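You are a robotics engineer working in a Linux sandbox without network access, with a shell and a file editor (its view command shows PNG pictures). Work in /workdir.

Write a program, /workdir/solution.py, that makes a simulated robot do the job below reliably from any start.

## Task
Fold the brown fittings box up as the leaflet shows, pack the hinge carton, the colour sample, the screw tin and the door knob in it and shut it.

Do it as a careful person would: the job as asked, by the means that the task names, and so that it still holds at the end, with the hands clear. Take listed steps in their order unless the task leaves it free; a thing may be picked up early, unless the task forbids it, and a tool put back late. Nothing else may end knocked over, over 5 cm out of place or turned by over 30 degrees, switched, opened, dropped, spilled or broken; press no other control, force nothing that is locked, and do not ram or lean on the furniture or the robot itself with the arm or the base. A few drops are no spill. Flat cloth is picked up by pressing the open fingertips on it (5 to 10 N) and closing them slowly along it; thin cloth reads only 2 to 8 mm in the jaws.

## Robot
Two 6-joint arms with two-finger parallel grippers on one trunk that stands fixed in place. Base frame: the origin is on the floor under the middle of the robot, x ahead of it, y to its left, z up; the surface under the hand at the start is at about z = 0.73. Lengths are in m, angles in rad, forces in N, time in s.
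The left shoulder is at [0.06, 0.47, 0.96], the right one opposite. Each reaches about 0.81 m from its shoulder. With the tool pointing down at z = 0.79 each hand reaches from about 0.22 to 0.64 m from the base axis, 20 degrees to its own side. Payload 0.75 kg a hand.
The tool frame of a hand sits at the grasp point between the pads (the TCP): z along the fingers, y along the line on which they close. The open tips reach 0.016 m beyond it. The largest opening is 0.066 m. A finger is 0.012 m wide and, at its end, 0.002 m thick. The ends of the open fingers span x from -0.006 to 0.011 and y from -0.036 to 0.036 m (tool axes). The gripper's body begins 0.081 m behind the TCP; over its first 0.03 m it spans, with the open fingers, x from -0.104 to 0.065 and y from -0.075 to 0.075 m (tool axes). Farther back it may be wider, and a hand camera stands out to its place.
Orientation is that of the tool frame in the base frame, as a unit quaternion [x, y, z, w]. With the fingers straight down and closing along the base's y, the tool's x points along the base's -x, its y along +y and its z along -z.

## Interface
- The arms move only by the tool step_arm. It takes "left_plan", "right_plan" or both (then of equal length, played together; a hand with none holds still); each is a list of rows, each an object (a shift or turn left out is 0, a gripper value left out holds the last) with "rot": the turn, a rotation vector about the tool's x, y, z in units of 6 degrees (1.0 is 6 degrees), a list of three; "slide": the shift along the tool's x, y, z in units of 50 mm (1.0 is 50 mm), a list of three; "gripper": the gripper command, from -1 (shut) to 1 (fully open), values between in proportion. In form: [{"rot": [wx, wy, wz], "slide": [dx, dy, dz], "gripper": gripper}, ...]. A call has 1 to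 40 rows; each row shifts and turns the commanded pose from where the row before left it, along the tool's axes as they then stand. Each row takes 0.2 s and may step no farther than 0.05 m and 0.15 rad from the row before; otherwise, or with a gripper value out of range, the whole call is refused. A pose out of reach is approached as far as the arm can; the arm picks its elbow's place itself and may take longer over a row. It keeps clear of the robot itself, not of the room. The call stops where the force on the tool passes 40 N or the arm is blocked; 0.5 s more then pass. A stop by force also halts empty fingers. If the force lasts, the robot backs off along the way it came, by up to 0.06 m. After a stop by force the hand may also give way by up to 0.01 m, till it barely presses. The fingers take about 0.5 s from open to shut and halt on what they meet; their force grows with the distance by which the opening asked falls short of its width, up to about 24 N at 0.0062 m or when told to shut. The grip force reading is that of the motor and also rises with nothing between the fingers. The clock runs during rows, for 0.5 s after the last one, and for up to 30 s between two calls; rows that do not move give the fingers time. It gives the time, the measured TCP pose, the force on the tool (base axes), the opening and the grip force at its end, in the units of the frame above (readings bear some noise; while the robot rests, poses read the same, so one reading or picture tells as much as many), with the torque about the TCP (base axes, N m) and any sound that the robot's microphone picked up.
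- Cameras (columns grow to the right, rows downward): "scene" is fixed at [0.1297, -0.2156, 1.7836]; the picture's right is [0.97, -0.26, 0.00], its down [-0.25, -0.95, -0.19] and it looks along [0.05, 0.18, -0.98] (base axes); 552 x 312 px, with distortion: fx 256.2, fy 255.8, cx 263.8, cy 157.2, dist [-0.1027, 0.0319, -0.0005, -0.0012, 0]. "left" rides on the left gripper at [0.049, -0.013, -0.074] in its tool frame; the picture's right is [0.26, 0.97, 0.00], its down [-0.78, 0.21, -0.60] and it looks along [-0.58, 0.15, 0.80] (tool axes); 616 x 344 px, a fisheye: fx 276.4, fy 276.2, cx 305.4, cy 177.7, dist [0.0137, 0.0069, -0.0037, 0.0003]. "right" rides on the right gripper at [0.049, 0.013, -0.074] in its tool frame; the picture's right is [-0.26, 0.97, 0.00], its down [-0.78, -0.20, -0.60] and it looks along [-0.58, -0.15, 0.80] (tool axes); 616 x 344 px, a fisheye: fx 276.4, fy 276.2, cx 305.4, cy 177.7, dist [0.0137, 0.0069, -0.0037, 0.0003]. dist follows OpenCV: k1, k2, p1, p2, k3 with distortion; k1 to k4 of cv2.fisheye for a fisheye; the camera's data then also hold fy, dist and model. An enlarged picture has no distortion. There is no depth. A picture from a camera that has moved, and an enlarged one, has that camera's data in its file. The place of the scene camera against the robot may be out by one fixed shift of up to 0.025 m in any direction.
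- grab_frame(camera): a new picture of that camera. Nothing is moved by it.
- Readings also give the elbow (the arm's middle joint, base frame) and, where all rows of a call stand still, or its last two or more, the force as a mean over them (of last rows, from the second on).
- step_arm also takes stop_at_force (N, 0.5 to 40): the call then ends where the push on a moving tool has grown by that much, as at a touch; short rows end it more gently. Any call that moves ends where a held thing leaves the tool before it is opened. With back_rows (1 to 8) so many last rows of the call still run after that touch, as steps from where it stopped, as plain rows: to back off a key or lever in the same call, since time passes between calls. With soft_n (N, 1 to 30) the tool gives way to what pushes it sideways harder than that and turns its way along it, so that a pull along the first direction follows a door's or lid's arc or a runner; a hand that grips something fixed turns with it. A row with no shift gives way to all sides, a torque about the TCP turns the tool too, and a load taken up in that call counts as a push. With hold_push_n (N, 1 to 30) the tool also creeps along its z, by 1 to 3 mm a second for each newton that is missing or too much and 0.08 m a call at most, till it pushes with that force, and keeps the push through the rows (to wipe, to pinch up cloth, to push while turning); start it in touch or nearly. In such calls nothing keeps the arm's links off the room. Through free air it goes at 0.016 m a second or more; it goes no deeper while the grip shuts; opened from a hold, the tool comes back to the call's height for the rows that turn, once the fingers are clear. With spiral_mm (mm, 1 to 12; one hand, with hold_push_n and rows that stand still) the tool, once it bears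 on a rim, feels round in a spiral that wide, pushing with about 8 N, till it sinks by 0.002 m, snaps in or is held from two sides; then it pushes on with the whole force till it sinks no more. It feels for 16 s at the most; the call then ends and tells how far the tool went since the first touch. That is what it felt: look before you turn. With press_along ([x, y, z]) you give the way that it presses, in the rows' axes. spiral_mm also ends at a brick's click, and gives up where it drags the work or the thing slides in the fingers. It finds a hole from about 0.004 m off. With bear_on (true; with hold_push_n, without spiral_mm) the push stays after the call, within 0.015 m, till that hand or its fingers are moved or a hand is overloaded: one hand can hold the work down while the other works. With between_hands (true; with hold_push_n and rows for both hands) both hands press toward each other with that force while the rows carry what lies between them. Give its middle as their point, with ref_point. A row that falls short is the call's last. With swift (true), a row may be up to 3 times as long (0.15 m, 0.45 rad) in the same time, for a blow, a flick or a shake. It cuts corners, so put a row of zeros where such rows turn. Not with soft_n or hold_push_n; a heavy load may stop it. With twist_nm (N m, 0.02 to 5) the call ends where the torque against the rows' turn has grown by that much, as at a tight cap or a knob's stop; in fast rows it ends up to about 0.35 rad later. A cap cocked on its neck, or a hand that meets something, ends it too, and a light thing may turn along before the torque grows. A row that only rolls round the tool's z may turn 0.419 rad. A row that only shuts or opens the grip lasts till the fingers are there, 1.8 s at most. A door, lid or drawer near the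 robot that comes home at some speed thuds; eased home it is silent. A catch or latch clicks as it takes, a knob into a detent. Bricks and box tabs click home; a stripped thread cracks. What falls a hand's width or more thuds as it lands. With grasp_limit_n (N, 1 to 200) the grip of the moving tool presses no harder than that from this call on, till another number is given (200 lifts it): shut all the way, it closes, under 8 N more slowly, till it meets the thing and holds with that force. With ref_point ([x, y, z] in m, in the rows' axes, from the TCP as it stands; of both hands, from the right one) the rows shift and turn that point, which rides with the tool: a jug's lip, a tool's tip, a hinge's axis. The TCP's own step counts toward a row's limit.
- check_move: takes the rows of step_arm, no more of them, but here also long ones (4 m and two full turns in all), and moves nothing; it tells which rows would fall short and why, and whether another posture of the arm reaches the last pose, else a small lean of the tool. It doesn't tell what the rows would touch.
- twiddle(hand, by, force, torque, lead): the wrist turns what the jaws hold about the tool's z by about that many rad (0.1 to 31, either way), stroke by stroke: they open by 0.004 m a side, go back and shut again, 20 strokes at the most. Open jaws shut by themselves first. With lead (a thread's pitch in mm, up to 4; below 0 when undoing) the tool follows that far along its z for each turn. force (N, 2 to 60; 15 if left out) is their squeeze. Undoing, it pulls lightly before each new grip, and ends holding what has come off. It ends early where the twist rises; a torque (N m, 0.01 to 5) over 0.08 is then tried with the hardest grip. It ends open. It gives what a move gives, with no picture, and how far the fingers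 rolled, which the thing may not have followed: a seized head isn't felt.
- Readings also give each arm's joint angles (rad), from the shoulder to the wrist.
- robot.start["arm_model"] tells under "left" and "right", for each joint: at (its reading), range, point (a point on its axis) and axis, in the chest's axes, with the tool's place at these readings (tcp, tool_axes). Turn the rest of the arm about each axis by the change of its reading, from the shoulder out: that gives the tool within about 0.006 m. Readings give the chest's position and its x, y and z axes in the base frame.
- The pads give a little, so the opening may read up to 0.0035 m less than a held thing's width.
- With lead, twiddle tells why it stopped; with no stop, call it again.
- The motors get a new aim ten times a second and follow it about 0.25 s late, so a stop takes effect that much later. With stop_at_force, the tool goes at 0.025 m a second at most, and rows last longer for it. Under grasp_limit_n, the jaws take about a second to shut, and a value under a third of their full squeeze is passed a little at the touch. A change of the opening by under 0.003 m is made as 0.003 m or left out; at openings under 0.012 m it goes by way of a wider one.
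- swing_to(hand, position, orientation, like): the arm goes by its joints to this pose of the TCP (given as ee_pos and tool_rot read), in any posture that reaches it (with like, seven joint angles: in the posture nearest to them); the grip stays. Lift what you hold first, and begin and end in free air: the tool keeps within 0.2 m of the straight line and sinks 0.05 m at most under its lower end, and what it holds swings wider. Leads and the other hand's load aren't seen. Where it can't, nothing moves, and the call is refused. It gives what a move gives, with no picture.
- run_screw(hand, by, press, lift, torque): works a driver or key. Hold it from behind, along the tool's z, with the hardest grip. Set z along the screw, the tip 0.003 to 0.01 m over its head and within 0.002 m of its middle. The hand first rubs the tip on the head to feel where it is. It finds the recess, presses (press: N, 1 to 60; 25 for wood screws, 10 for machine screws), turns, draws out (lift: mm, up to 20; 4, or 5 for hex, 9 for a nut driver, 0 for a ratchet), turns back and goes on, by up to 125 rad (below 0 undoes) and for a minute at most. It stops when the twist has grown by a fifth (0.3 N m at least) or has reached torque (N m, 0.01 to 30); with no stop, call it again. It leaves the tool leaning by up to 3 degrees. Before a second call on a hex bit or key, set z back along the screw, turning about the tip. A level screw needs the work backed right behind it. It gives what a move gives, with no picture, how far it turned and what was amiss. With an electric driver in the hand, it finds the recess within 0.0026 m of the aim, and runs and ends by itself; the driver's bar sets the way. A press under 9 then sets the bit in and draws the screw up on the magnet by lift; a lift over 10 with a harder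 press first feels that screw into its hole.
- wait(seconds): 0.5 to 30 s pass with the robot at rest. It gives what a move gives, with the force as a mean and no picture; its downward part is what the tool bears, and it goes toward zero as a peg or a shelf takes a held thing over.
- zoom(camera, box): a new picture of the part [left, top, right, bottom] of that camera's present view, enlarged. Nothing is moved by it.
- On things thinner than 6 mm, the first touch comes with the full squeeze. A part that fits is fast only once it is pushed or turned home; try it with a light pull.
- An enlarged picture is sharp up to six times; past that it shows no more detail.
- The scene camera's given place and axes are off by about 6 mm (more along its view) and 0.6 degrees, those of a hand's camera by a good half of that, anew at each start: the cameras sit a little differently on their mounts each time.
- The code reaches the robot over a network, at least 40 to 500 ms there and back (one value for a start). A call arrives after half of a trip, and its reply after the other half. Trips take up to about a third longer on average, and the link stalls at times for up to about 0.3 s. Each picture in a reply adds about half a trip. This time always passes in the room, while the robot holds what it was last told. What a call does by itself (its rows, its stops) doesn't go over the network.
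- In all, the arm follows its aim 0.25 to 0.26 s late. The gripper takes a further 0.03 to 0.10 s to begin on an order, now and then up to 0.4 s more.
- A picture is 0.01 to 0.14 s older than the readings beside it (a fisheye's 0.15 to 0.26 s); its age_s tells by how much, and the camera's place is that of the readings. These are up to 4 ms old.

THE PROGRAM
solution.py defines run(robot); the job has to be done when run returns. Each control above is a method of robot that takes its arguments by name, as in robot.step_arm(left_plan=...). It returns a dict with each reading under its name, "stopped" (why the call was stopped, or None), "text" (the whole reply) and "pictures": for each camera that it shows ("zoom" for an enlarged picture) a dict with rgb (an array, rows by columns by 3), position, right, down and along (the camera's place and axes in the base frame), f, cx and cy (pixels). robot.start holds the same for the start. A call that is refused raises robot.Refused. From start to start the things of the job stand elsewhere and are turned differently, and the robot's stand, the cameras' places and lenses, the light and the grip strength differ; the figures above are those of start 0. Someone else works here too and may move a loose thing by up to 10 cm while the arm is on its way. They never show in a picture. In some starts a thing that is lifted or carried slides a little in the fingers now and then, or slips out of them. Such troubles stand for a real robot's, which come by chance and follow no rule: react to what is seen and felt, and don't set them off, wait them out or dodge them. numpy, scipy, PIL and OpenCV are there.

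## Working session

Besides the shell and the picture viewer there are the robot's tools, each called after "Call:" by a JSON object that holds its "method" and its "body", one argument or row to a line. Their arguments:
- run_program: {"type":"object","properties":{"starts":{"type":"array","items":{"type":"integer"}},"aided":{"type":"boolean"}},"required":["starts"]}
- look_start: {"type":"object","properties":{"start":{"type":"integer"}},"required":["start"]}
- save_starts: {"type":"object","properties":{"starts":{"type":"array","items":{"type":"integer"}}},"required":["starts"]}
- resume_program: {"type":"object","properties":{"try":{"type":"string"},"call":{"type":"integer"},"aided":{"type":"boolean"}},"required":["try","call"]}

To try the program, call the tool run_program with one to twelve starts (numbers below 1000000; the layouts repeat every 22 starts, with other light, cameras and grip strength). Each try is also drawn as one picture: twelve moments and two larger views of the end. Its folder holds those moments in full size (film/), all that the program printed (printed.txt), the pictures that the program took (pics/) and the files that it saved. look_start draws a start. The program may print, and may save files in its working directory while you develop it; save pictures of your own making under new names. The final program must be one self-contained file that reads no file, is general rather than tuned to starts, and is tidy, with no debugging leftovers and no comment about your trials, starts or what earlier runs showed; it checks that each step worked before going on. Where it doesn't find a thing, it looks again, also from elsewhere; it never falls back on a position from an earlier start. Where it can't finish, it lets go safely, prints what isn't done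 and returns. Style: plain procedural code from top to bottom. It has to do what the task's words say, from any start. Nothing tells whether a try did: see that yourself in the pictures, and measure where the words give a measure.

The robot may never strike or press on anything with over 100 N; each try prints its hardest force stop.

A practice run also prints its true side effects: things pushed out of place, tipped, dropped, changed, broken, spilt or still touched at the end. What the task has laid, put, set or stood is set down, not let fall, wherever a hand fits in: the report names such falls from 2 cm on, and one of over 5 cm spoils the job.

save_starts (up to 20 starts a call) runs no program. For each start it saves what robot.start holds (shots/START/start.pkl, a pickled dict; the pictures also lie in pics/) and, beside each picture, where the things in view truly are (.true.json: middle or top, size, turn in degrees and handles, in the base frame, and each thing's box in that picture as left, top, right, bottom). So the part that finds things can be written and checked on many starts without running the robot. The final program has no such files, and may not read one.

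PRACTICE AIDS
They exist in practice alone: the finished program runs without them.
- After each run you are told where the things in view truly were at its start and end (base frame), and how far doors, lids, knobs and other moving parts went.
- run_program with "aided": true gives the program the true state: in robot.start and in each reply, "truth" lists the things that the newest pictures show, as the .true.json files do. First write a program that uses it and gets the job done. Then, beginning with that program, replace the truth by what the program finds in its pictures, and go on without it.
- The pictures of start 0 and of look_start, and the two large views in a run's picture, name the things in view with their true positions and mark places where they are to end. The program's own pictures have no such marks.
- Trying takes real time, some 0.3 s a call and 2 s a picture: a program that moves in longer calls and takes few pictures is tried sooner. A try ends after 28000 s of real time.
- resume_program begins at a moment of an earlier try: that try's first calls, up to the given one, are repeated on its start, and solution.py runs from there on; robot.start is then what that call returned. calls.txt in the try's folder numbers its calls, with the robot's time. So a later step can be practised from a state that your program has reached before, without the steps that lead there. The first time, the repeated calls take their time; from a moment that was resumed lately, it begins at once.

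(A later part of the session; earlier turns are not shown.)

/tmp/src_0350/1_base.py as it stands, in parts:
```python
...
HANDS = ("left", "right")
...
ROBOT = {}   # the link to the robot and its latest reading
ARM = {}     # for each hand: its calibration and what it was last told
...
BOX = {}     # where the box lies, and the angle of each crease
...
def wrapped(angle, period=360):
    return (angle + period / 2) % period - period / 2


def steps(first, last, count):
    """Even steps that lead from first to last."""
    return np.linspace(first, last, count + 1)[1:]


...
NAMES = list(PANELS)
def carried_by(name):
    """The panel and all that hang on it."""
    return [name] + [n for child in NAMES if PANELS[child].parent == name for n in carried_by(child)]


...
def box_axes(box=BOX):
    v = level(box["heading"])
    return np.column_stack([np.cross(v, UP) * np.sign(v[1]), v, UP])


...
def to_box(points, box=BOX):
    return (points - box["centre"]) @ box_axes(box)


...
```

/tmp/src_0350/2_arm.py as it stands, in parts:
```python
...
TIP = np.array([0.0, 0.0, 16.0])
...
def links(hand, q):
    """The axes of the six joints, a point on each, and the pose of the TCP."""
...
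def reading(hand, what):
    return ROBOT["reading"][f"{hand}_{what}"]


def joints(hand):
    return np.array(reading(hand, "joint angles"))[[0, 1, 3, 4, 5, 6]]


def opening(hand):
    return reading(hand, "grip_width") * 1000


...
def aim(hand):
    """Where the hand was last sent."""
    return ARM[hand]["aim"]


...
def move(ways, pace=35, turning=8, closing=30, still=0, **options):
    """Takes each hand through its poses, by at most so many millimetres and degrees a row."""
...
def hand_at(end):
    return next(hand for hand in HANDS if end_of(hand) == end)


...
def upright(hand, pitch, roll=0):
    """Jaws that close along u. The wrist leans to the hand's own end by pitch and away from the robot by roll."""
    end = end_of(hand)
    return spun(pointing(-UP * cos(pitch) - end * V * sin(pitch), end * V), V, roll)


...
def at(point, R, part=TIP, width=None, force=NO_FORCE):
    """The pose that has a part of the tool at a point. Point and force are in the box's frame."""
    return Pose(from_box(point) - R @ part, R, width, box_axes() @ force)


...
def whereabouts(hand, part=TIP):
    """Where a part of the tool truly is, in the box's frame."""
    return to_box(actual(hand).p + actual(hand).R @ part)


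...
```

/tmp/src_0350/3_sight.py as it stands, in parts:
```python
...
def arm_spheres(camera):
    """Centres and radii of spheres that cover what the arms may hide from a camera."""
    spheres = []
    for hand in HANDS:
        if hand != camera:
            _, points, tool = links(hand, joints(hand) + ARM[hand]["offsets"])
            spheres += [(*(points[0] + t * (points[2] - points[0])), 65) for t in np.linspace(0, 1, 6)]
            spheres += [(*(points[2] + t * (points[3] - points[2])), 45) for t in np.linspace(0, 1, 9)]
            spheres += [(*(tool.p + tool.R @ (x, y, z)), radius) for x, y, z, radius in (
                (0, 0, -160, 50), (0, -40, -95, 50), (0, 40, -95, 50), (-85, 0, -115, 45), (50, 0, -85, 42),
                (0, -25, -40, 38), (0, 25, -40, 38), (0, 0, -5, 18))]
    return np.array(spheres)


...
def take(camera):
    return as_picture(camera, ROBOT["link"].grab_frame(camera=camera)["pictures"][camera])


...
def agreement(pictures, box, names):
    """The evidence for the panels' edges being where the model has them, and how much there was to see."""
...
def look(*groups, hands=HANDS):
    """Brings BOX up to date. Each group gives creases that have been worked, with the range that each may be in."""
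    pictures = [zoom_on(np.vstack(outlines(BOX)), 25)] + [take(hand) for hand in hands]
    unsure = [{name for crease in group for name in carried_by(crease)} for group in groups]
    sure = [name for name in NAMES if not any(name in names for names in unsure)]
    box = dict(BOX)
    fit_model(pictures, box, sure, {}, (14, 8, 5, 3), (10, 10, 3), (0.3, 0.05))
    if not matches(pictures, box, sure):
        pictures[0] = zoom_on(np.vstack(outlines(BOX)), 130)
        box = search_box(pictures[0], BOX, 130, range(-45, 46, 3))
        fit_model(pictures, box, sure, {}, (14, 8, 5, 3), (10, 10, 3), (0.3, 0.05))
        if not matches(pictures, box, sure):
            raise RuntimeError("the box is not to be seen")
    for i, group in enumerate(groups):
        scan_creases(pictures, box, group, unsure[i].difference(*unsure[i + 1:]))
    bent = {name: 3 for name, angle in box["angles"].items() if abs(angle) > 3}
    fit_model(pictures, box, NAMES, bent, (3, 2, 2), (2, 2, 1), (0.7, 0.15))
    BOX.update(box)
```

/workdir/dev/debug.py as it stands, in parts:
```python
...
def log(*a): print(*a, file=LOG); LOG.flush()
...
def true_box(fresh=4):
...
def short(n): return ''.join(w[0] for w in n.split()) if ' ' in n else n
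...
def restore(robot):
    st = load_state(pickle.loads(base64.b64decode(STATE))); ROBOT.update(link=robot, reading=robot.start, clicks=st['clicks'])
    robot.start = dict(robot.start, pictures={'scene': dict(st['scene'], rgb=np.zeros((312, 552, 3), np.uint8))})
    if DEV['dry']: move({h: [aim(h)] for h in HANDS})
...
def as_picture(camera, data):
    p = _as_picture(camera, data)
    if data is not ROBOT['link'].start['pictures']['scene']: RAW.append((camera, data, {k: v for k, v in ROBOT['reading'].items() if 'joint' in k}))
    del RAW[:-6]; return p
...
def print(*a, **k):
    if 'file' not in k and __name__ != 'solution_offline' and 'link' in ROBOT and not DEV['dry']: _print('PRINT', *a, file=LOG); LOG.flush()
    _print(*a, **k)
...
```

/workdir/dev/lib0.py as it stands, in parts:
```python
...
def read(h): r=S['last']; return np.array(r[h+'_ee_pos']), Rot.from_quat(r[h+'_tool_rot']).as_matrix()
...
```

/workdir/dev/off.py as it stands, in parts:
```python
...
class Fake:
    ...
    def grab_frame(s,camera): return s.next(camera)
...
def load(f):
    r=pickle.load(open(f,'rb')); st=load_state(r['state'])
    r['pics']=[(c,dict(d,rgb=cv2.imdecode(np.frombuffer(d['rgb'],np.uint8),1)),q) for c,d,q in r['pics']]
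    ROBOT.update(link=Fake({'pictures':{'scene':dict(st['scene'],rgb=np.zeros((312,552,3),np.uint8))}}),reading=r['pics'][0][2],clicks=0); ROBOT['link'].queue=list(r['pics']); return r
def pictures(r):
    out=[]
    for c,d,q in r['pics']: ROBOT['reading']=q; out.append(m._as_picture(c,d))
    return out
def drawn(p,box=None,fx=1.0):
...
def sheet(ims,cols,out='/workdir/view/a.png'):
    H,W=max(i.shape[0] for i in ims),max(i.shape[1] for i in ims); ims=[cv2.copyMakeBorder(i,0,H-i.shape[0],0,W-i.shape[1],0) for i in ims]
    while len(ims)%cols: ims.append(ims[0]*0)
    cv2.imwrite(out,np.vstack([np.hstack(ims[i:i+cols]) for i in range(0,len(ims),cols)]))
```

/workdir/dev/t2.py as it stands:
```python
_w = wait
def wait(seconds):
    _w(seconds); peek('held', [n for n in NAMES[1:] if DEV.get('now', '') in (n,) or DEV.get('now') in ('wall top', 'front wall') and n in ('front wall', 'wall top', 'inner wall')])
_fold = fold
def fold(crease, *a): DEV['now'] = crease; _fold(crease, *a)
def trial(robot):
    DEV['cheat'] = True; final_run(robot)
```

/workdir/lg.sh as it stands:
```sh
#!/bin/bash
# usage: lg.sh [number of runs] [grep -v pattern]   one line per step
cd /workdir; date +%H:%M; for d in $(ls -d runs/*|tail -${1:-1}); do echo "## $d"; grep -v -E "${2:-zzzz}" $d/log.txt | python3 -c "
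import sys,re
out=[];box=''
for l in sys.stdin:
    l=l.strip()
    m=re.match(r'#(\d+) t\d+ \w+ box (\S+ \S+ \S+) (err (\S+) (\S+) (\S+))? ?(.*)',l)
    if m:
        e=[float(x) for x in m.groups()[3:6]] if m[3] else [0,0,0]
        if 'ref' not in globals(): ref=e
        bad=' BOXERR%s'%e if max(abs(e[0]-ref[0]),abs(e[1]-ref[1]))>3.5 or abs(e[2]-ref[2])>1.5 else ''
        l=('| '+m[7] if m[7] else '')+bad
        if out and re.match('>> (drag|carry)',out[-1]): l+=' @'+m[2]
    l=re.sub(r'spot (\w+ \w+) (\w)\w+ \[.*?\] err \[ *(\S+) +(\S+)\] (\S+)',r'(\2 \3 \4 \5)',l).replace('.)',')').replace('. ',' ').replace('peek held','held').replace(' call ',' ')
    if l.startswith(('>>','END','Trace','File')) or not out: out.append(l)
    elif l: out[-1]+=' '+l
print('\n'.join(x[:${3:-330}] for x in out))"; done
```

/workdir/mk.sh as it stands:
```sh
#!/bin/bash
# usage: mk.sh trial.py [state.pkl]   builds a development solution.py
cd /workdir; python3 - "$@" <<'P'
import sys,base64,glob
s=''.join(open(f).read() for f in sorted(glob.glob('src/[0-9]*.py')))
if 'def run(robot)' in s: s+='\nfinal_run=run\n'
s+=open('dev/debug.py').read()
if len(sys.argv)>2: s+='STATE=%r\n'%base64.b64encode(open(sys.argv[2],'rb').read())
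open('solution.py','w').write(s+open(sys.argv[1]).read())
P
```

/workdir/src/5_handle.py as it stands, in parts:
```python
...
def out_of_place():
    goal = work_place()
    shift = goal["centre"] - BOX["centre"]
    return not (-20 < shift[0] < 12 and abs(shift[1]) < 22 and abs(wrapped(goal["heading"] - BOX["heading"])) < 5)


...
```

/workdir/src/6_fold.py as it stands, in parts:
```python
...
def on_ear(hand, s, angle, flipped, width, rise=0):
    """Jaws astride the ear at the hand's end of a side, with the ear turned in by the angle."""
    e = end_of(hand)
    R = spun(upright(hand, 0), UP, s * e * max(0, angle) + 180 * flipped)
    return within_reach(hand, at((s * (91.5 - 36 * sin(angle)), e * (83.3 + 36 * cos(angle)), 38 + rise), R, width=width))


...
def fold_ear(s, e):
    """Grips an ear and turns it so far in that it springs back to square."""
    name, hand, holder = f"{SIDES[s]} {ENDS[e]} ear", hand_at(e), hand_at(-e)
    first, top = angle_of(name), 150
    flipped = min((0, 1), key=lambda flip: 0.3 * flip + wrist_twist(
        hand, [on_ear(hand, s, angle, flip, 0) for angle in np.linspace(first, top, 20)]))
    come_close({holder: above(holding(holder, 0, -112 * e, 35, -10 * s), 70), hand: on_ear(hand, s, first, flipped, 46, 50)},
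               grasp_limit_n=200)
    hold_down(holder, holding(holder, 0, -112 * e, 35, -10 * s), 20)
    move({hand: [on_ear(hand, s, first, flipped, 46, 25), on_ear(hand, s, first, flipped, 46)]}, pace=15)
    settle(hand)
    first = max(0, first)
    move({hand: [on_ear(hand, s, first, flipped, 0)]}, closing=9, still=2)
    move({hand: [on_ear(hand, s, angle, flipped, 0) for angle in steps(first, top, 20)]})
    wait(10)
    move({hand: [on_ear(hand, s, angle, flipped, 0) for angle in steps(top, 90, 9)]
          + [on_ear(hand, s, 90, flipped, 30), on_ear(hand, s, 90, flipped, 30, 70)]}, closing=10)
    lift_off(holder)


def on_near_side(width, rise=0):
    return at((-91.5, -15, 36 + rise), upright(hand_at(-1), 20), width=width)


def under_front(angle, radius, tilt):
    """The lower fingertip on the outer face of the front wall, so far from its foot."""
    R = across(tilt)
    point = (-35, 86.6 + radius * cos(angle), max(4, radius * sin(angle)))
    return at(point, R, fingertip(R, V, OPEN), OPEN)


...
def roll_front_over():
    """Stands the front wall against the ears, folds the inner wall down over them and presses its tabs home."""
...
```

```bash
cd /workdir; python3 - <<'E'
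p='src/6_fold.py'; s=open(p).read()
s=s.replace("s * e * max(0, angle)","s * e * max(10, angle)").replace("flipped, 46","flipped, 54").replace("first = max(0, first)","first = max(10, first)")
s=s.replace("steps(first, top, 20)]})\n    wait(10)\n    move({hand: [on_ear","steps(first, top, 19)]})\n    wait(10)\n    move({hand: [on_ear")
s=s.replace("0.3 * flip + wrist_twist","0.1 * flip + wrist_twist")
s=s.replace("at((-91.5, -15, 36 + rise), upright(hand_at(-1), 20)","at((-91.5, -35, 36 + rise), upright(hand_at(-1), 20)").replace("point = (-35, 86.6","point = (-25, 86.6")
open(p,'w').write(s)
p='src/5_handle.py'; s=open(p).read()
s=s.replace('''    return not (-20 < shift[0] < 12 and abs(shift[1]) < 22 and abs(wrapped(goal["heading"] - BOX["heading"])) < 5)''','''    play = 0.6 if BOX.get("locked") else 1
    return max(abs(shift[0] + 3) / 15, abs(shift[1]) / 22, abs(wrapped(goal["heading"] - BOX["heading"])) / 5) > play''')
open(p,'w').write(s)
E
./mk.sh dev/t2.py; python3 /tmp/dry.py '[(0,0,0,0),(1,12,-13,3),(0,-12,22,-5),(0,18,22,-5),(0,-12,-22,5),(0,-12,22,5),(0,-12,-22,-5),(0,18,-22,5)]' | grep -E "####|ear|raise_fr|wing|ERR|jump" | cut -c1-90
```

```text
#### 0 0 0 0
== fold_ear(1, -1) {'rlim1': 17} rows 123
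== fold_wing(1,) {'rlim5': 13} rows 232
#### 1 12 -13 3
== fold_ear(1, -1) {'llim1': 17, 'rq4': 17} rows 123
== fold_wing(1,) {'llim1': 16, 'llim5': 8} rows 229
#### 0 -12 22 -5
== fold_ear(1, 1) {'rq4': 13} rows 123
== fold_ear(1, -1) {'rlim1': 17} rows 122
== fold_wing(-1,) {'rplat': 1, 'rlim2': 18} rows 197
#### 0 18 22 -5
== fold_ear(1, 1) {'rq4': 15} rows 122
== fold_ear(1, -1) {'rlim1': 17} rows 122
== fold_wing(1,) {'rlim5': 15} rows 233
== fold_wing(-1,) {'rplat': 18} rows 196
#### 0 -12 -22 5
== fold_ear(1, -1) {'lq4': 14, 'rlim1': 18} rows 125
== fold_wing(1,) {'rlim5': 9} rows 230
#### 0 -12 22 5
== fold_ear(1, -1) {'lq4': 17, 'rlim1': 17} rows 124
== fold_wing(1,) {'rlim1': 18, 'rlim5': 3} rows 232
#### 0 -12 -22 -5
== fold_ear(1, 1) {'rq4': 15} rows 124
== fold_ear(1, -1) {'rlim1': 18} rows 122
== fold_wing(-1,) {'rplat': 1, 'rlim2': 11} rows 198
#### 0 18 -22 5
== fold_ear(1, -1) {'lq4': 16, 'rlim1': 17} rows 123
== fold_wing(1,) {'rreach': 6, 'rlim1': 0, 'rlim5': 4} rows 229
```

```bash
cd /workdir; grep -n -i "click" runs/05[0-5]*/log.txt runs/04*/log.txt | head -5 | cut -c1-330; cat > /tmp/f.py <<'E'
import sys; sys.path.insert(0,'/workdir/dev'); from off import *
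import glob
for f in sorted(glob.glob('/workdir/runs/062_start14/rec_*look.pkl')):
    r=pickle.load(open(f,'rb'))
    if len(r['pics'])>3:
        r=load(f); P=pictures(r); t=r['truth']; print(f,r['groups'],BOX['centre'],t['centre']); box=dict(BOX)
        sure=[n for n in NAMES if n not in carried_by('wall top')]
        for p in P: print(p['camera'],agreement([p],box,sure))
        sheet([drawn(p,box) for p in P],2)
E
python3 /tmp/f.py
```

```text
runs/049_start9/log.txt:36:   !! ['heard: click, click']
/workdir/runs/062_start14/rec_045_look.pkl ({'wall top': (0, 50)},) [395.  -33.9 730. ] [398. -35. 730.]
scene (np.float64(25.32122484824897), np.float64(47.94886681305212))
left (np.float64(-17.3055473345967), np.float64(93.98548216107812))
right (np.float64(3.005033287405968), np.float64(17.0))
scene (np.float64(17.706869472388824), np.float64(34.28660725840785))
```

View /workdir/view/a.png

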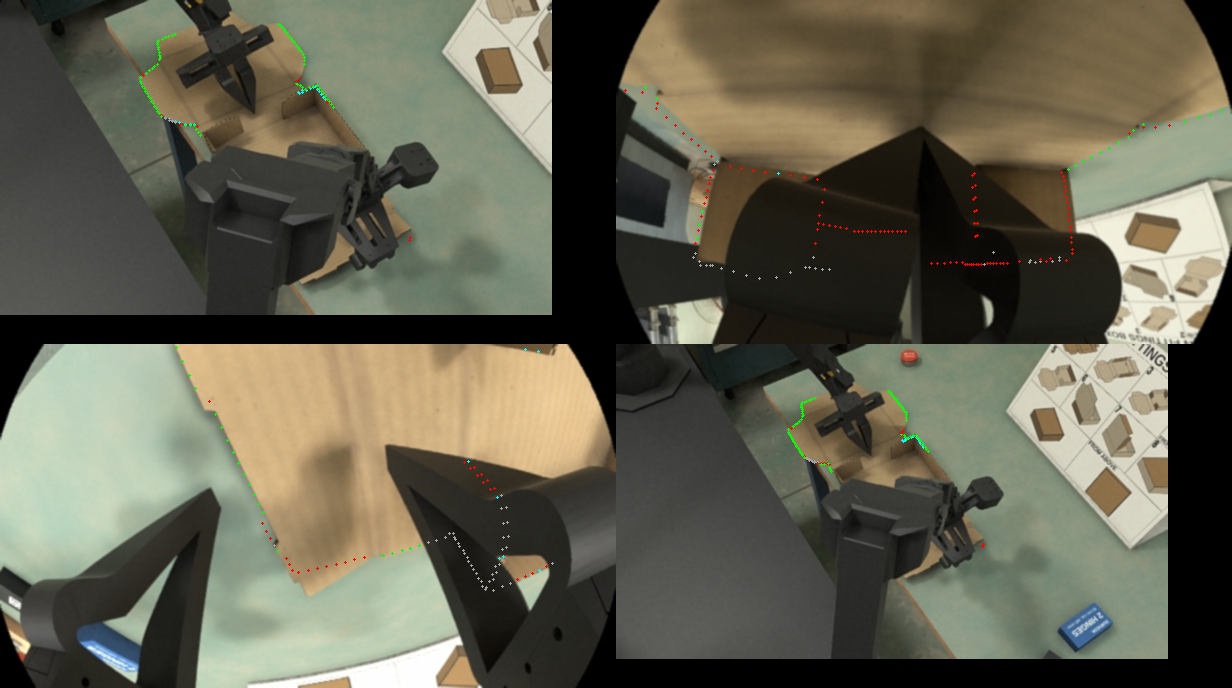

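```bash
cd /workdir; python3 - <<'E'
p='src/3_sight.py'; s=open(p).read()
i=s.index('    for hand in HANDS:\n        if hand != camera:'); j=s.index('    return np.array(spheres)')
s=s[:i]+'''    for hand in HANDS:
        _, points, tool = links(hand, joints(hand) + ARM[hand]["offsets"])
        parts = [(0, sign * (opening(hand) / 2 + y), z, radius) for sign in (1, -1) for y, z, radius in (
            (2, 10, 7), (5, -2, 12), (9, -18, 18), (15, -40, 27), (28, -62, 30))]
        if hand != camera:
            spheres += [(*(points[0] + t * (points[2] - points[0])), 65) for t in np.linspace(0, 1, 6)]
            spheres += [(*(points[2] + t * (points[3] - points[2])), 45) for t in np.linspace(0, 1, 9)]
            parts += [(0, 0, -160, 50), (0, -40, -95, 50), (0, 40, -95, 50), (-85, 0, -115, 45), (50, 0, -85, 42)]
        spheres += [(*(tool.p + tool.R @ part[:3]), part[3]) for part in parts]
'''+s[j:]
s=s.replace('''[take(hand) for hand in hands]
    unsure''','''[take(hand) for hand in hands if not aim(hand).force.any()]
    unsure''')
open(p,'w').write(s)
p='dev/debug.py'; s=open(p).read()
s=s.replace("if 'joint' in k}","if 'joint' in k or 'width' in k}")
open(p,'w').write(s)
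p='dev/off.py'; s=open(p).read()
s=s.replace("d['rgb'],np.uint8),1)),q) for","d['rgb'],np.uint8),1)),{**{h+'_grip_width':aim(h).width/1000 for h in HANDS},**q}) for")
open(p,'w').write(s)
E
./mk.sh dev/t2.py; python3 /tmp/f.py
```

```text
/workdir/runs/062_start14/rec_045_look.pkl ({'wall top': (0, 50)},) [395.  -33.9 730. ] [398. -35. 730.]
scene (np.float64(25.32122484824897), np.float64(47.94886681305212))
left (np.float64(-5.992036458253862), np.float64(39.400000000000006))
right (np.float64(1.400116217136383), np.float64(2.2))
scene (np.float64(17.706869472388824), np.float64(34.28660725840785))
```

View /workdir/view/a.png

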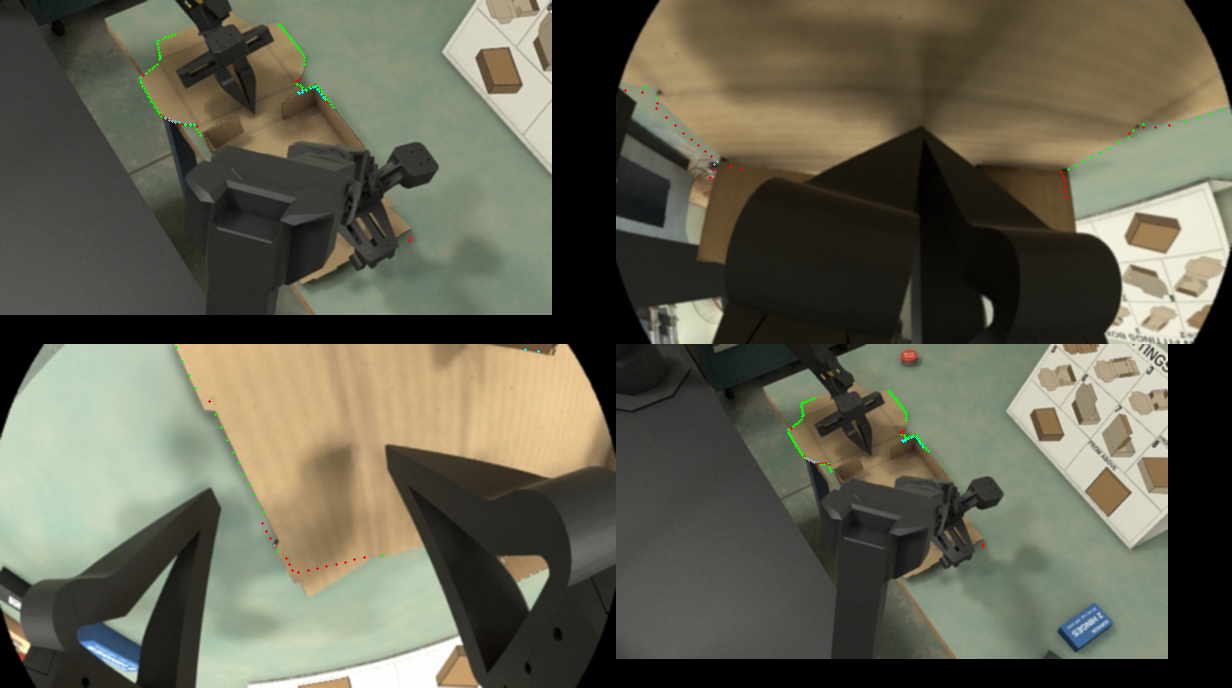

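Call:
{"method": "run_program", "body": {
  "starts": [12,1,5],
  "aided": true
}}

```text
start 12: the program ran to its end; ended at 615 s after 287 calls; force stops 1, the hardest at 40 N; side effects: none; picture: runs/065_start12/film.png
truly, at the start (base frame, m): brown fittings box middle [0.429, -0.101, 0.731], turned 149.0 degrees; hinge carton middle [0.587, -0.526, 0.741], turned -83.0 degrees; brown fittings box inside top [0.428, -0.102, 0.733], turned 149.0 degrees; colour sample middle [0.411, -0.476, 0.739], turned -148.0 degrees; screw tin middle [0.41, 0.239, 0.74], turned -109.0 degrees; door knob middle [0.564, 0.251, 0.741], turned 51.0 degrees; brown fittings box right front ear middle [0.388, 0.056, 0.731], turned to -0.0 degrees (shut 90.0, open 0.0); brown fittings box right side middle [0.329, -0.039, 0.731], turned to 0.0 degrees (shut 90.0, open 0.0); brown fittings box back wall middle [0.37, -0.196, 0.731], turned to -0.0 degrees (shut 90.0, open 0.0); brown fittings box lid middle [0.314, -0.288, 0.731], turned to 0.0 degrees (shut 90.0, open 0.0); brown fittings box left lid wing middle [0.404, -0.346, 0.731], turned to 0.0 degrees (shut 90.0, open 0.0); brown fittings box left back ear middle [0.47, -0.257, 0.731], turned to 0.0 degrees (shut 90.0, open 0.0); brown fittings box front wall middle [0.487, -0.005, 0.731], turned to -0.0 degrees (shut 90.0, open 0.0); brown fittings box wall top middle [0.502, 0.02, 0.731], turned to -0.0 degrees (shut 90.0, open 0.0); brown fittings box right lid wing middle [0.222, -0.235, 0.731], turned to 0.0 degrees (shut 90.0, open 0.0); brown fittings box right back ear middle [0.271, -0.135, 0.731], turned to 0.0 degrees (shut 90.0, open 0.0)
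truly, at the end (base frame, m): brown fittings box middle [0.374, 0.044, 0.732], turned -179.0 degrees; hinge carton middle [0.587, -0.526, 0.741], turned -83.0 degrees; brown fittings box inside top [0.374, 0.042, 0.733], turned -179.0 degrees; colour sample middle [0.411, -0.476, 0.739], turned -148.0 degrees; screw tin middle [0.586, 0.324, 0.74], turned 141.0 degrees; door knob middle [0.564, 0.251, 0.741], turned 51.0 degrees; brown fittings box inner wall middle [0.373, 0.139, 0.791], turned to 42.5 degrees (shut 90.0, open 0.0); brown fittings box back wall middle [0.375, -0.068, 0.732], turned to -0.0 degrees (shut 90.0, open 0.0); brown fittings box left back ear middle [0.437, -0.039, 0.756], turned to 88.9 degrees (shut 90.0, open 0.0); brown fittings box left front ear middle [0.435, 0.128, 0.756], turned to 88.7 degrees (shut 90.0, open 0.0); brown fittings box right back ear middle [0.312, -0.04, 0.757], turned to 89.2 degrees (shut 90.0, open 0.0); brown fittings box wall top middle [0.373, 0.162, 0.775], turned to 55.0 degrees (shut 90.0, open 0.0); brown fittings box lid middle [0.376, -0.175, 0.731], turned to 0.0 degrees (shut 90.0, open 0.0); brown fittings box left side middle [0.465, 0.045, 0.757], turned to 91.2 degrees (shut 90.0, open 0.0); brown fittings box front wall middle [0.373, 0.147, 0.751], turned to 51.0 degrees (shut 90.0, open 0.0); brown fittings box left lid wing middle [0.483, -0.178, 0.732], turned to 0.1 degrees (shut 90.0, open 0.0)
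truly, parts that move: brown fittings box right front ear turns from 90 (shut) to 0 (open) degrees: -0 at the start, -45.1 to 150.3 on the way, 89.5 at the end; brown fittings box right side turns from 90 (shut) to 0 (open) degrees: 0 at the start, 0 to 151 on the way, 89.4 at the end; brown fittings box back wall turns from 90 (shut) to 0 (open) degrees: -0 at the start, -0.6 to 8.7 on the way, -0 at the end; brown fittings box lid turns from 90 (shut) to 0 (open) degrees: 0 at the start, 0 to 8.7 on the way, 0 at the end; brown fittings box left lid wing turns from 90 (shut) to 0 (open) degrees: 0 at the start, 0 to 0.1 on the way, 0.1 at the end; brown fittings box left back ear turns from 90 (shut) to 0 (open) degrees: 0 at the start, -54.3 to 149.8 on the way, 88.9 at the end; brown fittings box front wall turns from 90 (shut) to 0 (open) degrees: -0 at the start, -0 to 90.6 on the way, 51 at the end; brown fittings box wall top turns from 90 (shut) to 0 (open) degrees: -0 at the start, -0 to 98.5 on the way, 55 at the end
Not done: a move was stopped: stopped in row 3 (right hand): the force on the tool passed its limit at 40 N (the readings are from after the stop); the commanded pose is now the measured one.

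start 1: the program ran to its end; ended at 1458 s after 659 calls; force stops 1, the hardest at 40 N; side effects: none; picture: runs/065_start1/film.png
truly, at the start (base frame, m): brown fittings box middle [0.42, -0.142, 0.731], turned -6.0 degrees; hinge carton middle [0.345, -0.581, 0.741], turned 133.0 degrees; brown fittings box inside top [0.42, -0.14, 0.733], turned -6.0 degrees; colour sample middle [0.445, -0.437, 0.739], turned -20.0 degrees; screw tin middle [0.317, 0.332, 0.74], turned -97.0 degrees; door knob middle [0.521, 0.244, 0.741], turned -120.0 degrees; brown fittings box left front ear middle [0.292, -0.242, 0.731], turned to -0.0 degrees (shut 90.0, open 0.0); brown fittings box front wall middle [0.409, -0.254, 0.731], turned to -0.0 degrees (shut 90.0, open 0.0); brown fittings box wall top middle [0.406, -0.283, 0.731], turned to -0.0 degrees (shut 90.0, open 0.0); brown fittings box inner wall middle [0.403, -0.311, 0.731], turned to -0.0 degrees (shut 90.0, open 0.0); brown fittings box left back ear middle [0.315, -0.019, 0.731], turned to 0.0 degrees (shut 90.0, open 0.0); brown fittings box left side middle [0.303, -0.13, 0.731], turned to 0.0 degrees (shut 90.0, open 0.0); brown fittings box left lid wing middle [0.336, 0.09, 0.731], turned to 0.0 degrees (shut 90.0, open 0.0); brown fittings box right front ear middle [0.525, -0.266, 0.731], turned to -0.0 degrees (shut 90.0, open 0.0); brown fittings box back wall middle [0.431, -0.03, 0.731], turned to -0.0 degrees (shut 90.0, open 0.0); brown fittings box lid middle [0.442, 0.076, 0.731], turned to 0.0 degrees (shut 90.0, open 0.0)
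truly, at the end (base frame, m): brown fittings box middle [0.389, -0.035, 0.731], turned -4.0 degrees; brown fittings box inside top [0.389, -0.033, 0.733], turned -4.0 degrees; brown fittings box wall top middle [0.383, -0.118, 0.783], turned to 86.1 degrees (shut 90.0, open 0.0); brown fittings box back wall middle [0.394, 0.053, 0.757], turned to 88.1 degrees (shut 90.0, open 0.0); brown fittings box front wall middle [0.383, -0.121, 0.757], turned to 89.5 degrees (shut 90.0, open 0.0); brown fittings box inner wall middle [0.383, -0.114, 0.758], turned to 93.1 degrees (shut 90.0, open 0.0); brown fittings box lid flap middle [0.384, -0.11, 0.755], turned to 85.6 degrees (shut 90.0, open 0.0); brown fittings box lid middle [0.389, -0.028, 0.779], turned to 94.2 degrees (shut 90.0, open 0.0); brown fittings box left lid wing middle [0.301, -0.025, 0.759], turned to 88.0 degrees (shut 90.0, open 0.0); brown fittings box left side middle [0.297, -0.029, 0.757], turned to 90.2 degrees (shut 90.0, open 0.0); brown fittings box right lid wing middle [0.476, -0.036, 0.759], turned to 88.0 degrees (shut 90.0, open 0.0); brown fittings box right side middle [0.48, -0.041, 0.757], turned to 89.6 degrees (shut 90.0, open 0.0); leaflet middle [0.713, -0.088, 0.863], turned -99.0 degrees
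truly, parts that move: brown fittings box left front ear turns from 90 (shut) to 0 (open) degrees: -0 at the start, -56.8 to 149.1 on the way, 89.6 at the end; brown fittings box front wall turns from 90 (shut) to 0 (open) degrees: -0 at the start, -0 to 90.5 on the way, 89.5 at the end; brown fittings box wall top turns from 90 (shut) to 0 (open) degrees: -0 at the start, -0 to 98.3 on the way, 86.1 at the end; brown fittings box inner wall turns from 90 (shut) to 0 (open) degrees: -0 at the start, -0 to 108.9 on the way, 93.1 at the end; brown fittings box left back ear turns from 90 (shut) to 0 (open) degrees: 0 at the start, -56.7 to 149.9 on the way, 89.5 at the end; brown fittings box left side turns from 90 (shut) to 0 (open) degrees: 0 at the start, 0 to 154.1 on the way, 90.2 at the end; brown fittings box left lid wing turns from 90 (shut) to 0 (open) degrees: 0 at the start, 0 to 145.9 on the way, 88 at the end; brown fittings box right front ear turns from 90 (shut) to 0 (open) degrees: -0 at the start, -28 to 151.6 on the way, 89.6 at the end
a move was stopped: stopped in row 6 (right hand): the force on the tool passed its limit at 40 N (the readings are from after the stop); the commanded pose is now the measured one; looking again

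start 5: the program ran to its end; ended at 1174 s after 590 calls; force stops 3, the hardest at 52 N; side effects: none; picture: runs/065_start5/film.png
truly, at the start (base frame, m): brown fittings box middle [0.461, -0.015, 0.731], turned -171.0 degrees; hinge carton middle [0.297, -0.492, 0.741], turned -133.0 degrees; brown fittings box inside top [0.461, -0.017, 0.733], turned -171.0 degrees; colour sample middle [0.281, -0.374, 0.739], turned -27.0 degrees; screw tin middle [0.584, 0.226, 0.74], turned -128.0 degrees; door knob middle [0.354, 0.304, 0.741], turned 78.0 degrees; brown fittings box wall top middle [0.438, 0.124, 0.731], turned to -0.0 degrees (shut 90.0, open 0.0); brown fittings box front wall middle [0.443, 0.096, 0.731], turned to -0.0 degrees (shut 90.0, open 0.0); brown fittings box inner wall middle [0.433, 0.152, 0.731], turned to -0.0 degrees (shut 90.0, open 0.0); brown fittings box right front ear middle [0.327, 0.077, 0.731], turned to -0.0 degrees (shut 90.0, open 0.0); brown fittings box left front ear middle [0.558, 0.115, 0.731], turned to -0.0 degrees (shut 90.0, open 0.0); brown fittings box right side middle [0.345, -0.034, 0.731], turned to 0.0 degrees (shut 90.0, open 0.0); brown fittings box left side middle [0.577, 0.004, 0.731], turned to 0.0 degrees (shut 90.0, open 0.0); brown fittings box right lid wing middle [0.392, -0.252, 0.731], turned to 0.0 degrees (shut 90.0, open 0.0); brown fittings box back wall middle [0.479, -0.126, 0.731], turned to -0.0 degrees (shut 90.0, open 0.0); brown fittings box right back ear middle [0.364, -0.145, 0.731], turned to 0.0 degrees (shut 90.0, open 0.0)
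truly, at the end (base frame, m): brown fittings box middle [0.398, 0.034, 0.731], turned -178.0 degrees; hinge carton middle [0.431, 0.012, 0.744], turned 93.0 degrees; brown fittings box inside top [0.398, 0.032, 0.733], turned -178.0 degrees; colour sample middle [0.362, 0.003, 0.742], turned 92.0 degrees; screw tin middle [0.361, 0.067, 0.743], turned -77.0 degrees; door knob middle [0.433, 0.077, 0.744], turned 31.0 degrees; brown fittings box lid flap middle [0.406, -0.232, 0.852], turned to 55.4 degrees (shut 90.0, open 0.0); brown fittings box right lid wing middle [0.316, -0.162, 0.8], turned to 87.4 degrees (shut 90.0, open 0.0); brown fittings box lid middle [0.404, -0.168, 0.782], turned to 35.9 degrees (shut 90.0, open 0.0); brown fittings box left lid wing middle [0.493, -0.156, 0.8], turned to 84.9 degrees (shut 90.0, open 0.0); brown fittings box wall top middle [0.396, 0.118, 0.783], turned to 88.2 degrees (shut 90.0, open 0.0); brown fittings box front wall middle [0.396, 0.121, 0.757], turned to 89.4 degrees (shut 90.0, open 0.0); brown fittings box inner wall middle [0.396, 0.114, 0.758], turned to 91.0 degrees (shut 90.0, open 0.0); brown fittings box right front ear middle [0.333, 0.116, 0.757], turned to 89.6 degrees (shut 90.0, open 0.0); brown fittings box back wall middle [0.402, -0.078, 0.732], turned to 1.2 degrees (shut 90.0, open 0.0); brown fittings box right back ear middle [0.337, -0.051, 0.757], turned to 89.1 degrees (shut 90.0, open 0.0)
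truly, parts that move: brown fittings box wall top turns from 90 (shut) to 0 (open) degrees: -0 at the start, -0 to 98.2 on the way, 88.2 at the end; brown fittings box front wall turns from 90 (shut) to 0 (open) degrees: -0 at the start, -0 to 90.5 on the way, 89.4 at the end; brown fittings box inner wall turns from 90 (shut) to 0 (open) degrees: -0 at the start, -0 to 106.3 on the way, 91 at the end; brown fittings box right front ear turns from 90 (shut) to 0 (open) degrees: -0 at the start, -36.2 to 150.1 on the way, 89.6 at the end; brown fittings box left front ear turns from 90 (shut) to 0 (open) degrees: -0 at the start, -33.2 to 150.7 on the way, 89.6 at the end; brown fittings box right side turns from 90 (shut) to 0 (open) degrees: 0 at the start, 0 to 148.8 on the way, 89.1 at the end; brown fittings box left side turns from 90 (shut) to 0 (open) degrees: 0 at the start, 0 to 147.8 on the way, 89.1 at the end; brown fittings box right lid wing turns from 90 (shut) to 0 (open) degrees: 0 at the start, 0 to 146.8 on the way, 87.4 at the end
the hinge carton is not where it was; looking again
a move was stopped: stopped in row 6 (right hand): the force on the tool passed its limit at 52 N (the readings are from after the stop); the commanded pose is now the measured one; looking again
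a move was stopped: stopped in row 11 (right hand): the force on the tool passed its limit at 43 N (the readings are from after the stop); the commanded pose is now the measured one; looking again
a move was stopped: stopped in row 6 (right hand): the force on the tool passed its limit at 45 N (the readings are from after the stop); the commanded pose is now the measured one; looking again
Not done: the lid does not stay folded.
```

```bash
cd /workdir; ./lg.sh 3 "spot" 300
```

```text
04:19
## runs/065_start1
>> park_coloursample 32 t63
>> park_screwtin 52 t103
>> park_doorknob 72 t138
>> drag_blank 92 t175  @419 -145 263.7  @400 -42 -91.5
>> fold_side_-1 105 t198 | ns=0(0.2) | ns=0(0.1) | ns=11(10.4) | ns=29(27.5) held ns=154 | nfe=-31(-30.7) nbe=-32(-30.7) ns=93(92.0)
>> drag_blank 164 t320  @409 -38 -88.9  @396 -37 -90.0
>> fold_side_1 177 t342 | fs=11(11.5) held fs=146 | ffe=-12(-12.0) fs=87(86.2) fbe=-12(-12.0)
>> fold_ear_1_1 210 t410 held ffe=152 | ffe=91(90.5)
>> fold_ear_-1_1 229 t454 held nfe=149 | nfe=90(88.9)
>> fold_ear_1_-1 248 t502 held fbe=152 | fbe=90(90.3)
>> fold_ear_-1_-1 267 t546 held nbe=150 | nbe=91(89.4)
>> raise_front 287 t595 held fw=81 wt=6 iw=5 | fw=46(44.6)
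>> bend_wall_top 307 t638 !! ['stopped in row 15 (right hand): the held thing left the tool; the commanded pose is now the measured one'] held fw=44 wt=48 iw=11 | fw=40(39.7) wt=27(26.5)
>> roll_front_over 324 t678 | fw=51(51.1) wt=87(54.9) iw=3(36.6)
>> drag_blank 341 t718  @379 -33 -93.3  @395 -36 -92.7
>> roll_front_over 354 t744 | fw=51(51.4) wt=88(55.0) iw=8(41.9)
>> drag_blank 371 t782  @378 -37 -95.3  @391 -37 -93.3
>> roll_front_over 384 t808 | fw=51(51.4) wt=88(55.0) iw=19(52.2)
>> drag_blank 401 t848  @375 -34 -96.4  @387 -37 -94.2
>> roll_front_over 414 t873 !! ['stopped in row 8 (right hand): the held thing left the tool; the commanded pose is now the measured one'] !! ['heard: click, click'] | fw=89(89.4) iw=-23(91.2)
>> raise_back 442 t932 held bw=81 | bw=35(33.2) lid=-3(-0.7)
>> fold_wing_1 462 t988 held fw=142 | bw=34(34.7) flap=1(-5.2) fw=84(84.8)
>> fold_wing_-1 485 t1057 held nw=146 | nw=88(86.9) bw=35(34.7)
>> fold_flap 507 t1117 !! ['stopped in row 6 (right hand): the force on the tool passed its limit at 40 N (the readings are from after the stop); the comman PRINT a move was stopped: stopped in row 6 (right hand): the force on the tool passed its limit at 40 N (the readings are from after the stop);
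>> fold_flap 525 t1160 held flap=104 | bw=33(32.9) flap=64(61.2)
>> pack_hingecarton 544 t1212
>> pack_coloursample 567 t1260
>> pack_screwtin 589 t1304
>> pack_doorknob 611 t1346
>> shut_lid 634 t1394 | bw=91(90.5) lid=59(59.3) held lid=93 | bw=88(88.1) lid=88(94.2)
END t1456 calls 659 cpu 60
## runs/065_start12
no sighting left
>> park_screwtin 45 t101
>> drag_blank 64 t134  @427 -104 57.9  @411 36 83.7
>> drag_blank 77 t158  @412 36 83.6  @404 38 88.3
>> fold_side_-1 90 t179 | ns=14(13.2) held ns=150 | nfe=-24(-24.0) ns=90(89.6) nbe=-24(-23.9)
>> fold_side_1 125 t248 | fs=18(17.8) held fs=153 | fbe=-29(-28.6) ffe=-29(-28.6) fs=92(91.1)
>> fold_ear_1_1 158 t315 held ffe=149 | ffe=88(88.7)
>> fold_ear_-1_1 178 t360 held nfe=150 | nfe=91(89.7)
>> fold_ear_1_-1 197 t406 held fbe=150 | fbe=92(89.3)
>> fold_ear_-1_-1 214 t447 held nbe=150 | nbe=93(89.6)
>> raise_front 231 t492  BOXERR[1.7, -2.0, -0.3] held fw=81 wt=6 iw=6 | fw=47(44.1)
>> bend_wall_top 251 t533 !! ['stopped in row 15 (left hand): the held thing left the tool; the commanded pose is now the measured one'] held fw=42 wt=48 iw=12 | fw=40(39.2) wt=27(26.3)
>> roll_front_over 270 t574 !! ['stopped in row 3 (right hand): the force on the tool passed its limit at 40 N (the readings are from after the stop); the comman PRINT Not done: a move was stopped: stopped in row 3 (right hand): the force on the tool passed its limit at 40 N (the readings are from a
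END t615 calls 287 cpu 21
## runs/065_start5
>> park_doorknob 32 t53
>> drag_blank 50 t85  @459 -12 99.9  @393 33 95.1
>> fold_side_-1 63 t105 | ns=13(12.9) held ns=148 | nfe=-18(-18.5) ns=89(88.2) nbe=-18(-18.4)
>> fold_side_1 96 t165 | fs=12(12.7) held fs=148 | ffe=-17(-16.4) fs=89(87.8) fbe=-17(-16.4)
>> drag_blank 128 t224  @391 33 97.3  @391 35 95.0
>> fold_ear_1_1 141 t241 held ffe=151 | ffe=85(89.8)
>> fold_ear_-1_1 158 t278 held nfe=150 | nfe=89(89.4)
>> fold_ear_1_-1 176 t319 held fbe=153 | fbe=92(90.9)
>> fold_ear_-1_-1 196 t359 held nbe=150 | nbe=90(89.2)
>> raise_front 215 t401 held fw=81 wt=6 iw=6 | fw=46(44.2)
>> bend_wall_top 236 t439 !! ['stopped in row 15 (left hand): the held thing left the tool; the commanded pose is now the measured one'] held fw=38 wt=51 iw=12 | wt=35(28.2) fw=33(36.2)
>> roll_front_over 256 t476 | wt=87(54.1) fw=48(51.0) iw=9(40.3)
>> roll_front_over 273 t512 !! ['stopped in row 8 (left hand): the held thing left the tool; the commanded pose is now the measured one'] !! ['heard: click, click'] | wt=87(82.8) fw=91(89.5) iw=-24(96.4)
>> raise_back 302 t569 held | bw=34(33.0) lid=-2(-0.6)
>> fold_wing_1 322 t623 held fw=143 | bw=33(34.3) flap=1(-4.9) fw=85(85.0)
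>> fold_wing_-1 345 t684 held nw=147 | nw=89(87.4) bw=34(34.4)
>> fold_flap 367 t738 held flap=103 | bw=33(31.8) flap=64(60.0)
>> pack_hingecarton 386 t785 PRINT the hinge carton is not where it was; looking again
>> pack_hingecarton 396 t800
>> pack_coloursample 415 t843
>> pack_screwtin 436 t882
>> pack_doorknob 459 t914
>> shut_lid 483 t948 | bw=92(90.5) lid=52(52.8) held lid=86 | wt=83(89.0) iw=96(90.2) bw=57(52.3) flap=82(48.5) lid=49(53.2)
>> shut_lid 508 t1003 !! ['stopped in row 6 (right hand): the force on the tool passed its limit at 52 N (the readings are from after the stop); the comman PRINT a move was stopped: stopped in row 6 (right hand): the force on the tool passed its limit at 52 N (the readings are from after the stop); 
>> shut_lid 521 t1030 !! ['stopped in row 11 (right hand): the force on the tool passed its limit at 43 N (the readings are from after the stop); the comma PRINT a move was stopped: stopped in row 11 (right hand): the force on the tool passed its limit at 43 N (the readings are from after the stop);
>> carry_box 534 t1059  @403 59 92.0  @395 35 92.0
>> shut_lid 549 t1084 !! ['stopped in row 6 (right hand): the force on the tool passed its limit at 45 N (the readings are from after the stop); the comman PRINT a move was stopped: stopped in row 6 (right hand): the force on the tool passed its limit at 45 N (the readings are from after the stop); 
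>> shut_lid 562 t1107 | bw=88(10.8) | bw=94(1.2) lid=78(35.9) held lid=36 | bw=88(1.2) flap=85(55.4) lid=88(35.9) PRINT Not done: the lid does not stay folded.
END t1174 calls 590 cpu 64
```

```bash
cd /workdir; sed -n '507,514p' runs/065_start1/calls.txt | cut -c1-200; sed -n '270,290p' runs/065_start12/calls.txt | cut -c1-160;  cat > dev/tr.py <<'E'
_mv = move; TR = {'names': (), 'split': False, 'pics': ()}
def move(ways, *a, **k):
    parts = [ways]
    if TR['split'] and len(ways) == 1 and 1 < len(list(ways.values())[0]) <= TR['split']: parts = [{h: [p]} for h, way in ways.items() for p in way]
    for part in parts:
        try: _mv(part, *a, **k)
        finally:
            if TR['names']:
                ROBOT['link'].grab_frame(camera='scene'); [ROBOT['link'].grab_frame(camera=c) for c in TR['pics'] or HANDS[:1]]; b = true_box(2); s = '>> %d' % DEV['n']
                if b: s += ' box %s ' % to_box(b['centre'])[:2].round() + ' '.join('%s=%.0f' % (short(n), b['angles'][n]) for n in TR['names'] if n in b['angles'])
                for h in part: p = whereabouts(h); s += ' %s%s e%s w%.0f/%.0f F%s' % (h[0], p.round(), (p - to_box(aim(h).p + aim(h).R @ TIP)).round(), opening(h), aim(h).width, (box_axes().T @ reading(h, 'wrist_force')).round())
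                log(s.replace('. ', ' ').replace('.]', ']').replace('[ ', '[').replace('  ', ' ').replace('  ', ' '))
E
cat dev/tr.py > dev/t5.py; cat >> dev/t5.py <<'E'
def trial(robot):
    restore(robot); DEV['cheat'] = True; TR.update(names=('front wall', 'wall top', 'inner wall'), split=3, pics=HANDS)
    roll_front_over()
E
./mk.sh dev/t5.py runs/065_start5/state_256.pkl
```

```text
507 1118.3 s grab_frame
508 1124.3 s step_arm
509 1124.6 s zoom
510 1125.1 s grab_frame
511 1125.6 s grab_frame
512 1127.8 s step_arm
513 1135.2 s step_arm
514 1137.0 s step_arm
270 575.3 s grab_frame
271 582.9 s step_arm
272 583.1 s zoom
273 583.5 s grab_frame
274 583.9 s grab_frame
275 585.3 s step_arm
276 587.7 s step_arm
277 589.4 s step_arm
278 593.8 s step_arm
279 597.4 s step_arm
280 600.2 s step_arm
281 602.9 s step_arm
282 604.6 s step_arm
283 608.6 s step_arm
284 609.8 s step_arm
285 611.0 s step_arm
286 612.4 s step_arm
287 614.9 s step_arm
```

Call:
{"method": "resume_program", "body": {
  "try": "065_start5",
  "call": 256,
  "aided": true
}}

```text
start 5: the program ran to its end; ended at 542 s after 124 calls; force stops 0; side effects: none; picture: runs/066_start5/film.png
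truly, at the start (base frame, m): brown fittings box middle [0.461, -0.015, 0.731], turned -171.0 degrees; hinge carton middle [0.297, -0.492, 0.741], turned -133.0 degrees; brown fittings box inside top [0.461, -0.017, 0.733], turned -171.0 degrees; colour sample middle [0.281, -0.374, 0.739], turned -27.0 degrees; screw tin middle [0.584, 0.226, 0.74], turned -128.0 degrees; door knob middle [0.354, 0.304, 0.741], turned 78.0 degrees; brown fittings box wall top middle [0.438, 0.124, 0.731], turned to -0.0 degrees (shut 90.0, open 0.0); brown fittings box front wall middle [0.443, 0.096, 0.731], turned to -0.0 degrees (shut 90.0, open 0.0); brown fittings box inner wall middle [0.433, 0.152, 0.731], turned to -0.0 degrees (shut 90.0, open 0.0); brown fittings box right front ear middle [0.327, 0.077, 0.731], turned to -0.0 degrees (shut 90.0, open 0.0); brown fittings box left front ear middle [0.558, 0.115, 0.731], turned to -0.0 degrees (shut 90.0, open 0.0); brown fittings box right side middle [0.345, -0.034, 0.731], turned to 0.0 degrees (shut 90.0, open 0.0); brown fittings box left side middle [0.577, 0.004, 0.731], turned to 0.0 degrees (shut 90.0, open 0.0); brown fittings box right lid wing middle [0.392, -0.252, 0.731], turned to 0.0 degrees (shut 90.0, open 0.0); brown fittings box back wall middle [0.479, -0.126, 0.731], turned to -0.0 degrees (shut 90.0, open 0.0); brown fittings box right back ear middle [0.364, -0.145, 0.731], turned to 0.0 degrees (shut 90.0, open 0.0)
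truly, at the end (base frame, m): brown fittings box middle [0.395, 0.031, 0.732], turned -177.0 degrees; hinge carton middle [0.297, -0.492, 0.741], turned -133.0 degrees; brown fittings box inside top [0.395, 0.029, 0.733], turned -177.0 degrees; colour sample middle [0.281, -0.374, 0.739], turned -27.0 degrees; screw tin middle [0.584, 0.226, 0.74], turned -128.0 degrees; door knob middle [0.554, 0.307, 0.741], turned 58.0 degrees; brown fittings box wall top middle [0.39, 0.114, 0.783], turned to 80.8 degrees (shut 90.0, open 0.0); brown fittings box right front ear middle [0.327, 0.11, 0.757], turned to 89.6 degrees (shut 90.0, open 0.0); brown fittings box left front ear middle [0.452, 0.118, 0.757], turned to 89.6 degrees (shut 90.0, open 0.0); brown fittings box inner wall middle [0.39, 0.11, 0.758], turned to 98.3 degrees (shut 90.0, open 0.0); brown fittings box front wall middle [0.389, 0.117, 0.757], turned to 89.5 degrees (shut 90.0, open 0.0); brown fittings box right side middle [0.303, 0.025, 0.757], turned to 89.9 degrees (shut 90.0, open 0.0); brown fittings box left side middle [0.486, 0.036, 0.757], turned to 89.9 degrees (shut 90.0, open 0.0); brown fittings box right back ear middle [0.337, -0.057, 0.757], turned to 89.1 degrees (shut 90.0, open 0.0); brown fittings box left back ear middle [0.463, -0.048, 0.757], turned to 90.7 degrees (shut 90.0, open 0.0); brown fittings box back wall middle [0.401, -0.081, 0.732], turned to -0.0 degrees (shut 90.0, open 0.0)
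truly, parts that move: brown fittings box wall top turns from 90 (shut) to 0 (open) degrees: -0 at the start, -0 to 98.3 on the way, 80.8 at the end; brown fittings box front wall turns from 90 (shut) to 0 (open) degrees: -0 at the start, -0 to 90.5 on the way, 89.5 at the end; brown fittings box inner wall turns from 90 (shut) to 0 (open) degrees: -0 at the start, -0 to 109.1 on the way, 98.3 at the end; brown fittings box right front ear turns from 90 (shut) to 0 (open) degrees: -0 at the start, -36.2 to 150.1 on the way, 89.6 at the end; brown fittings box left front ear turns from 90 (shut) to 0 (open) degrees: -0 at the start, -33.2 to 150.7 on the way, 89.6 at the end; brown fittings box right side turns from 90 (shut) to 0 (open) degrees: 0 at the start, 0 to 148.8 on the way, 89.9 at the end; brown fittings box left side turns from 90 (shut) to 0 (open) degrees: 0 at the start, 0 to 147.8 on the way, 89.9 at the end; brown fittings box right lid wing turns from 90 (shut) to 0 (open) degrees: 0 at the start, 0 to 0.1 on the way, 0.1 at the end
```

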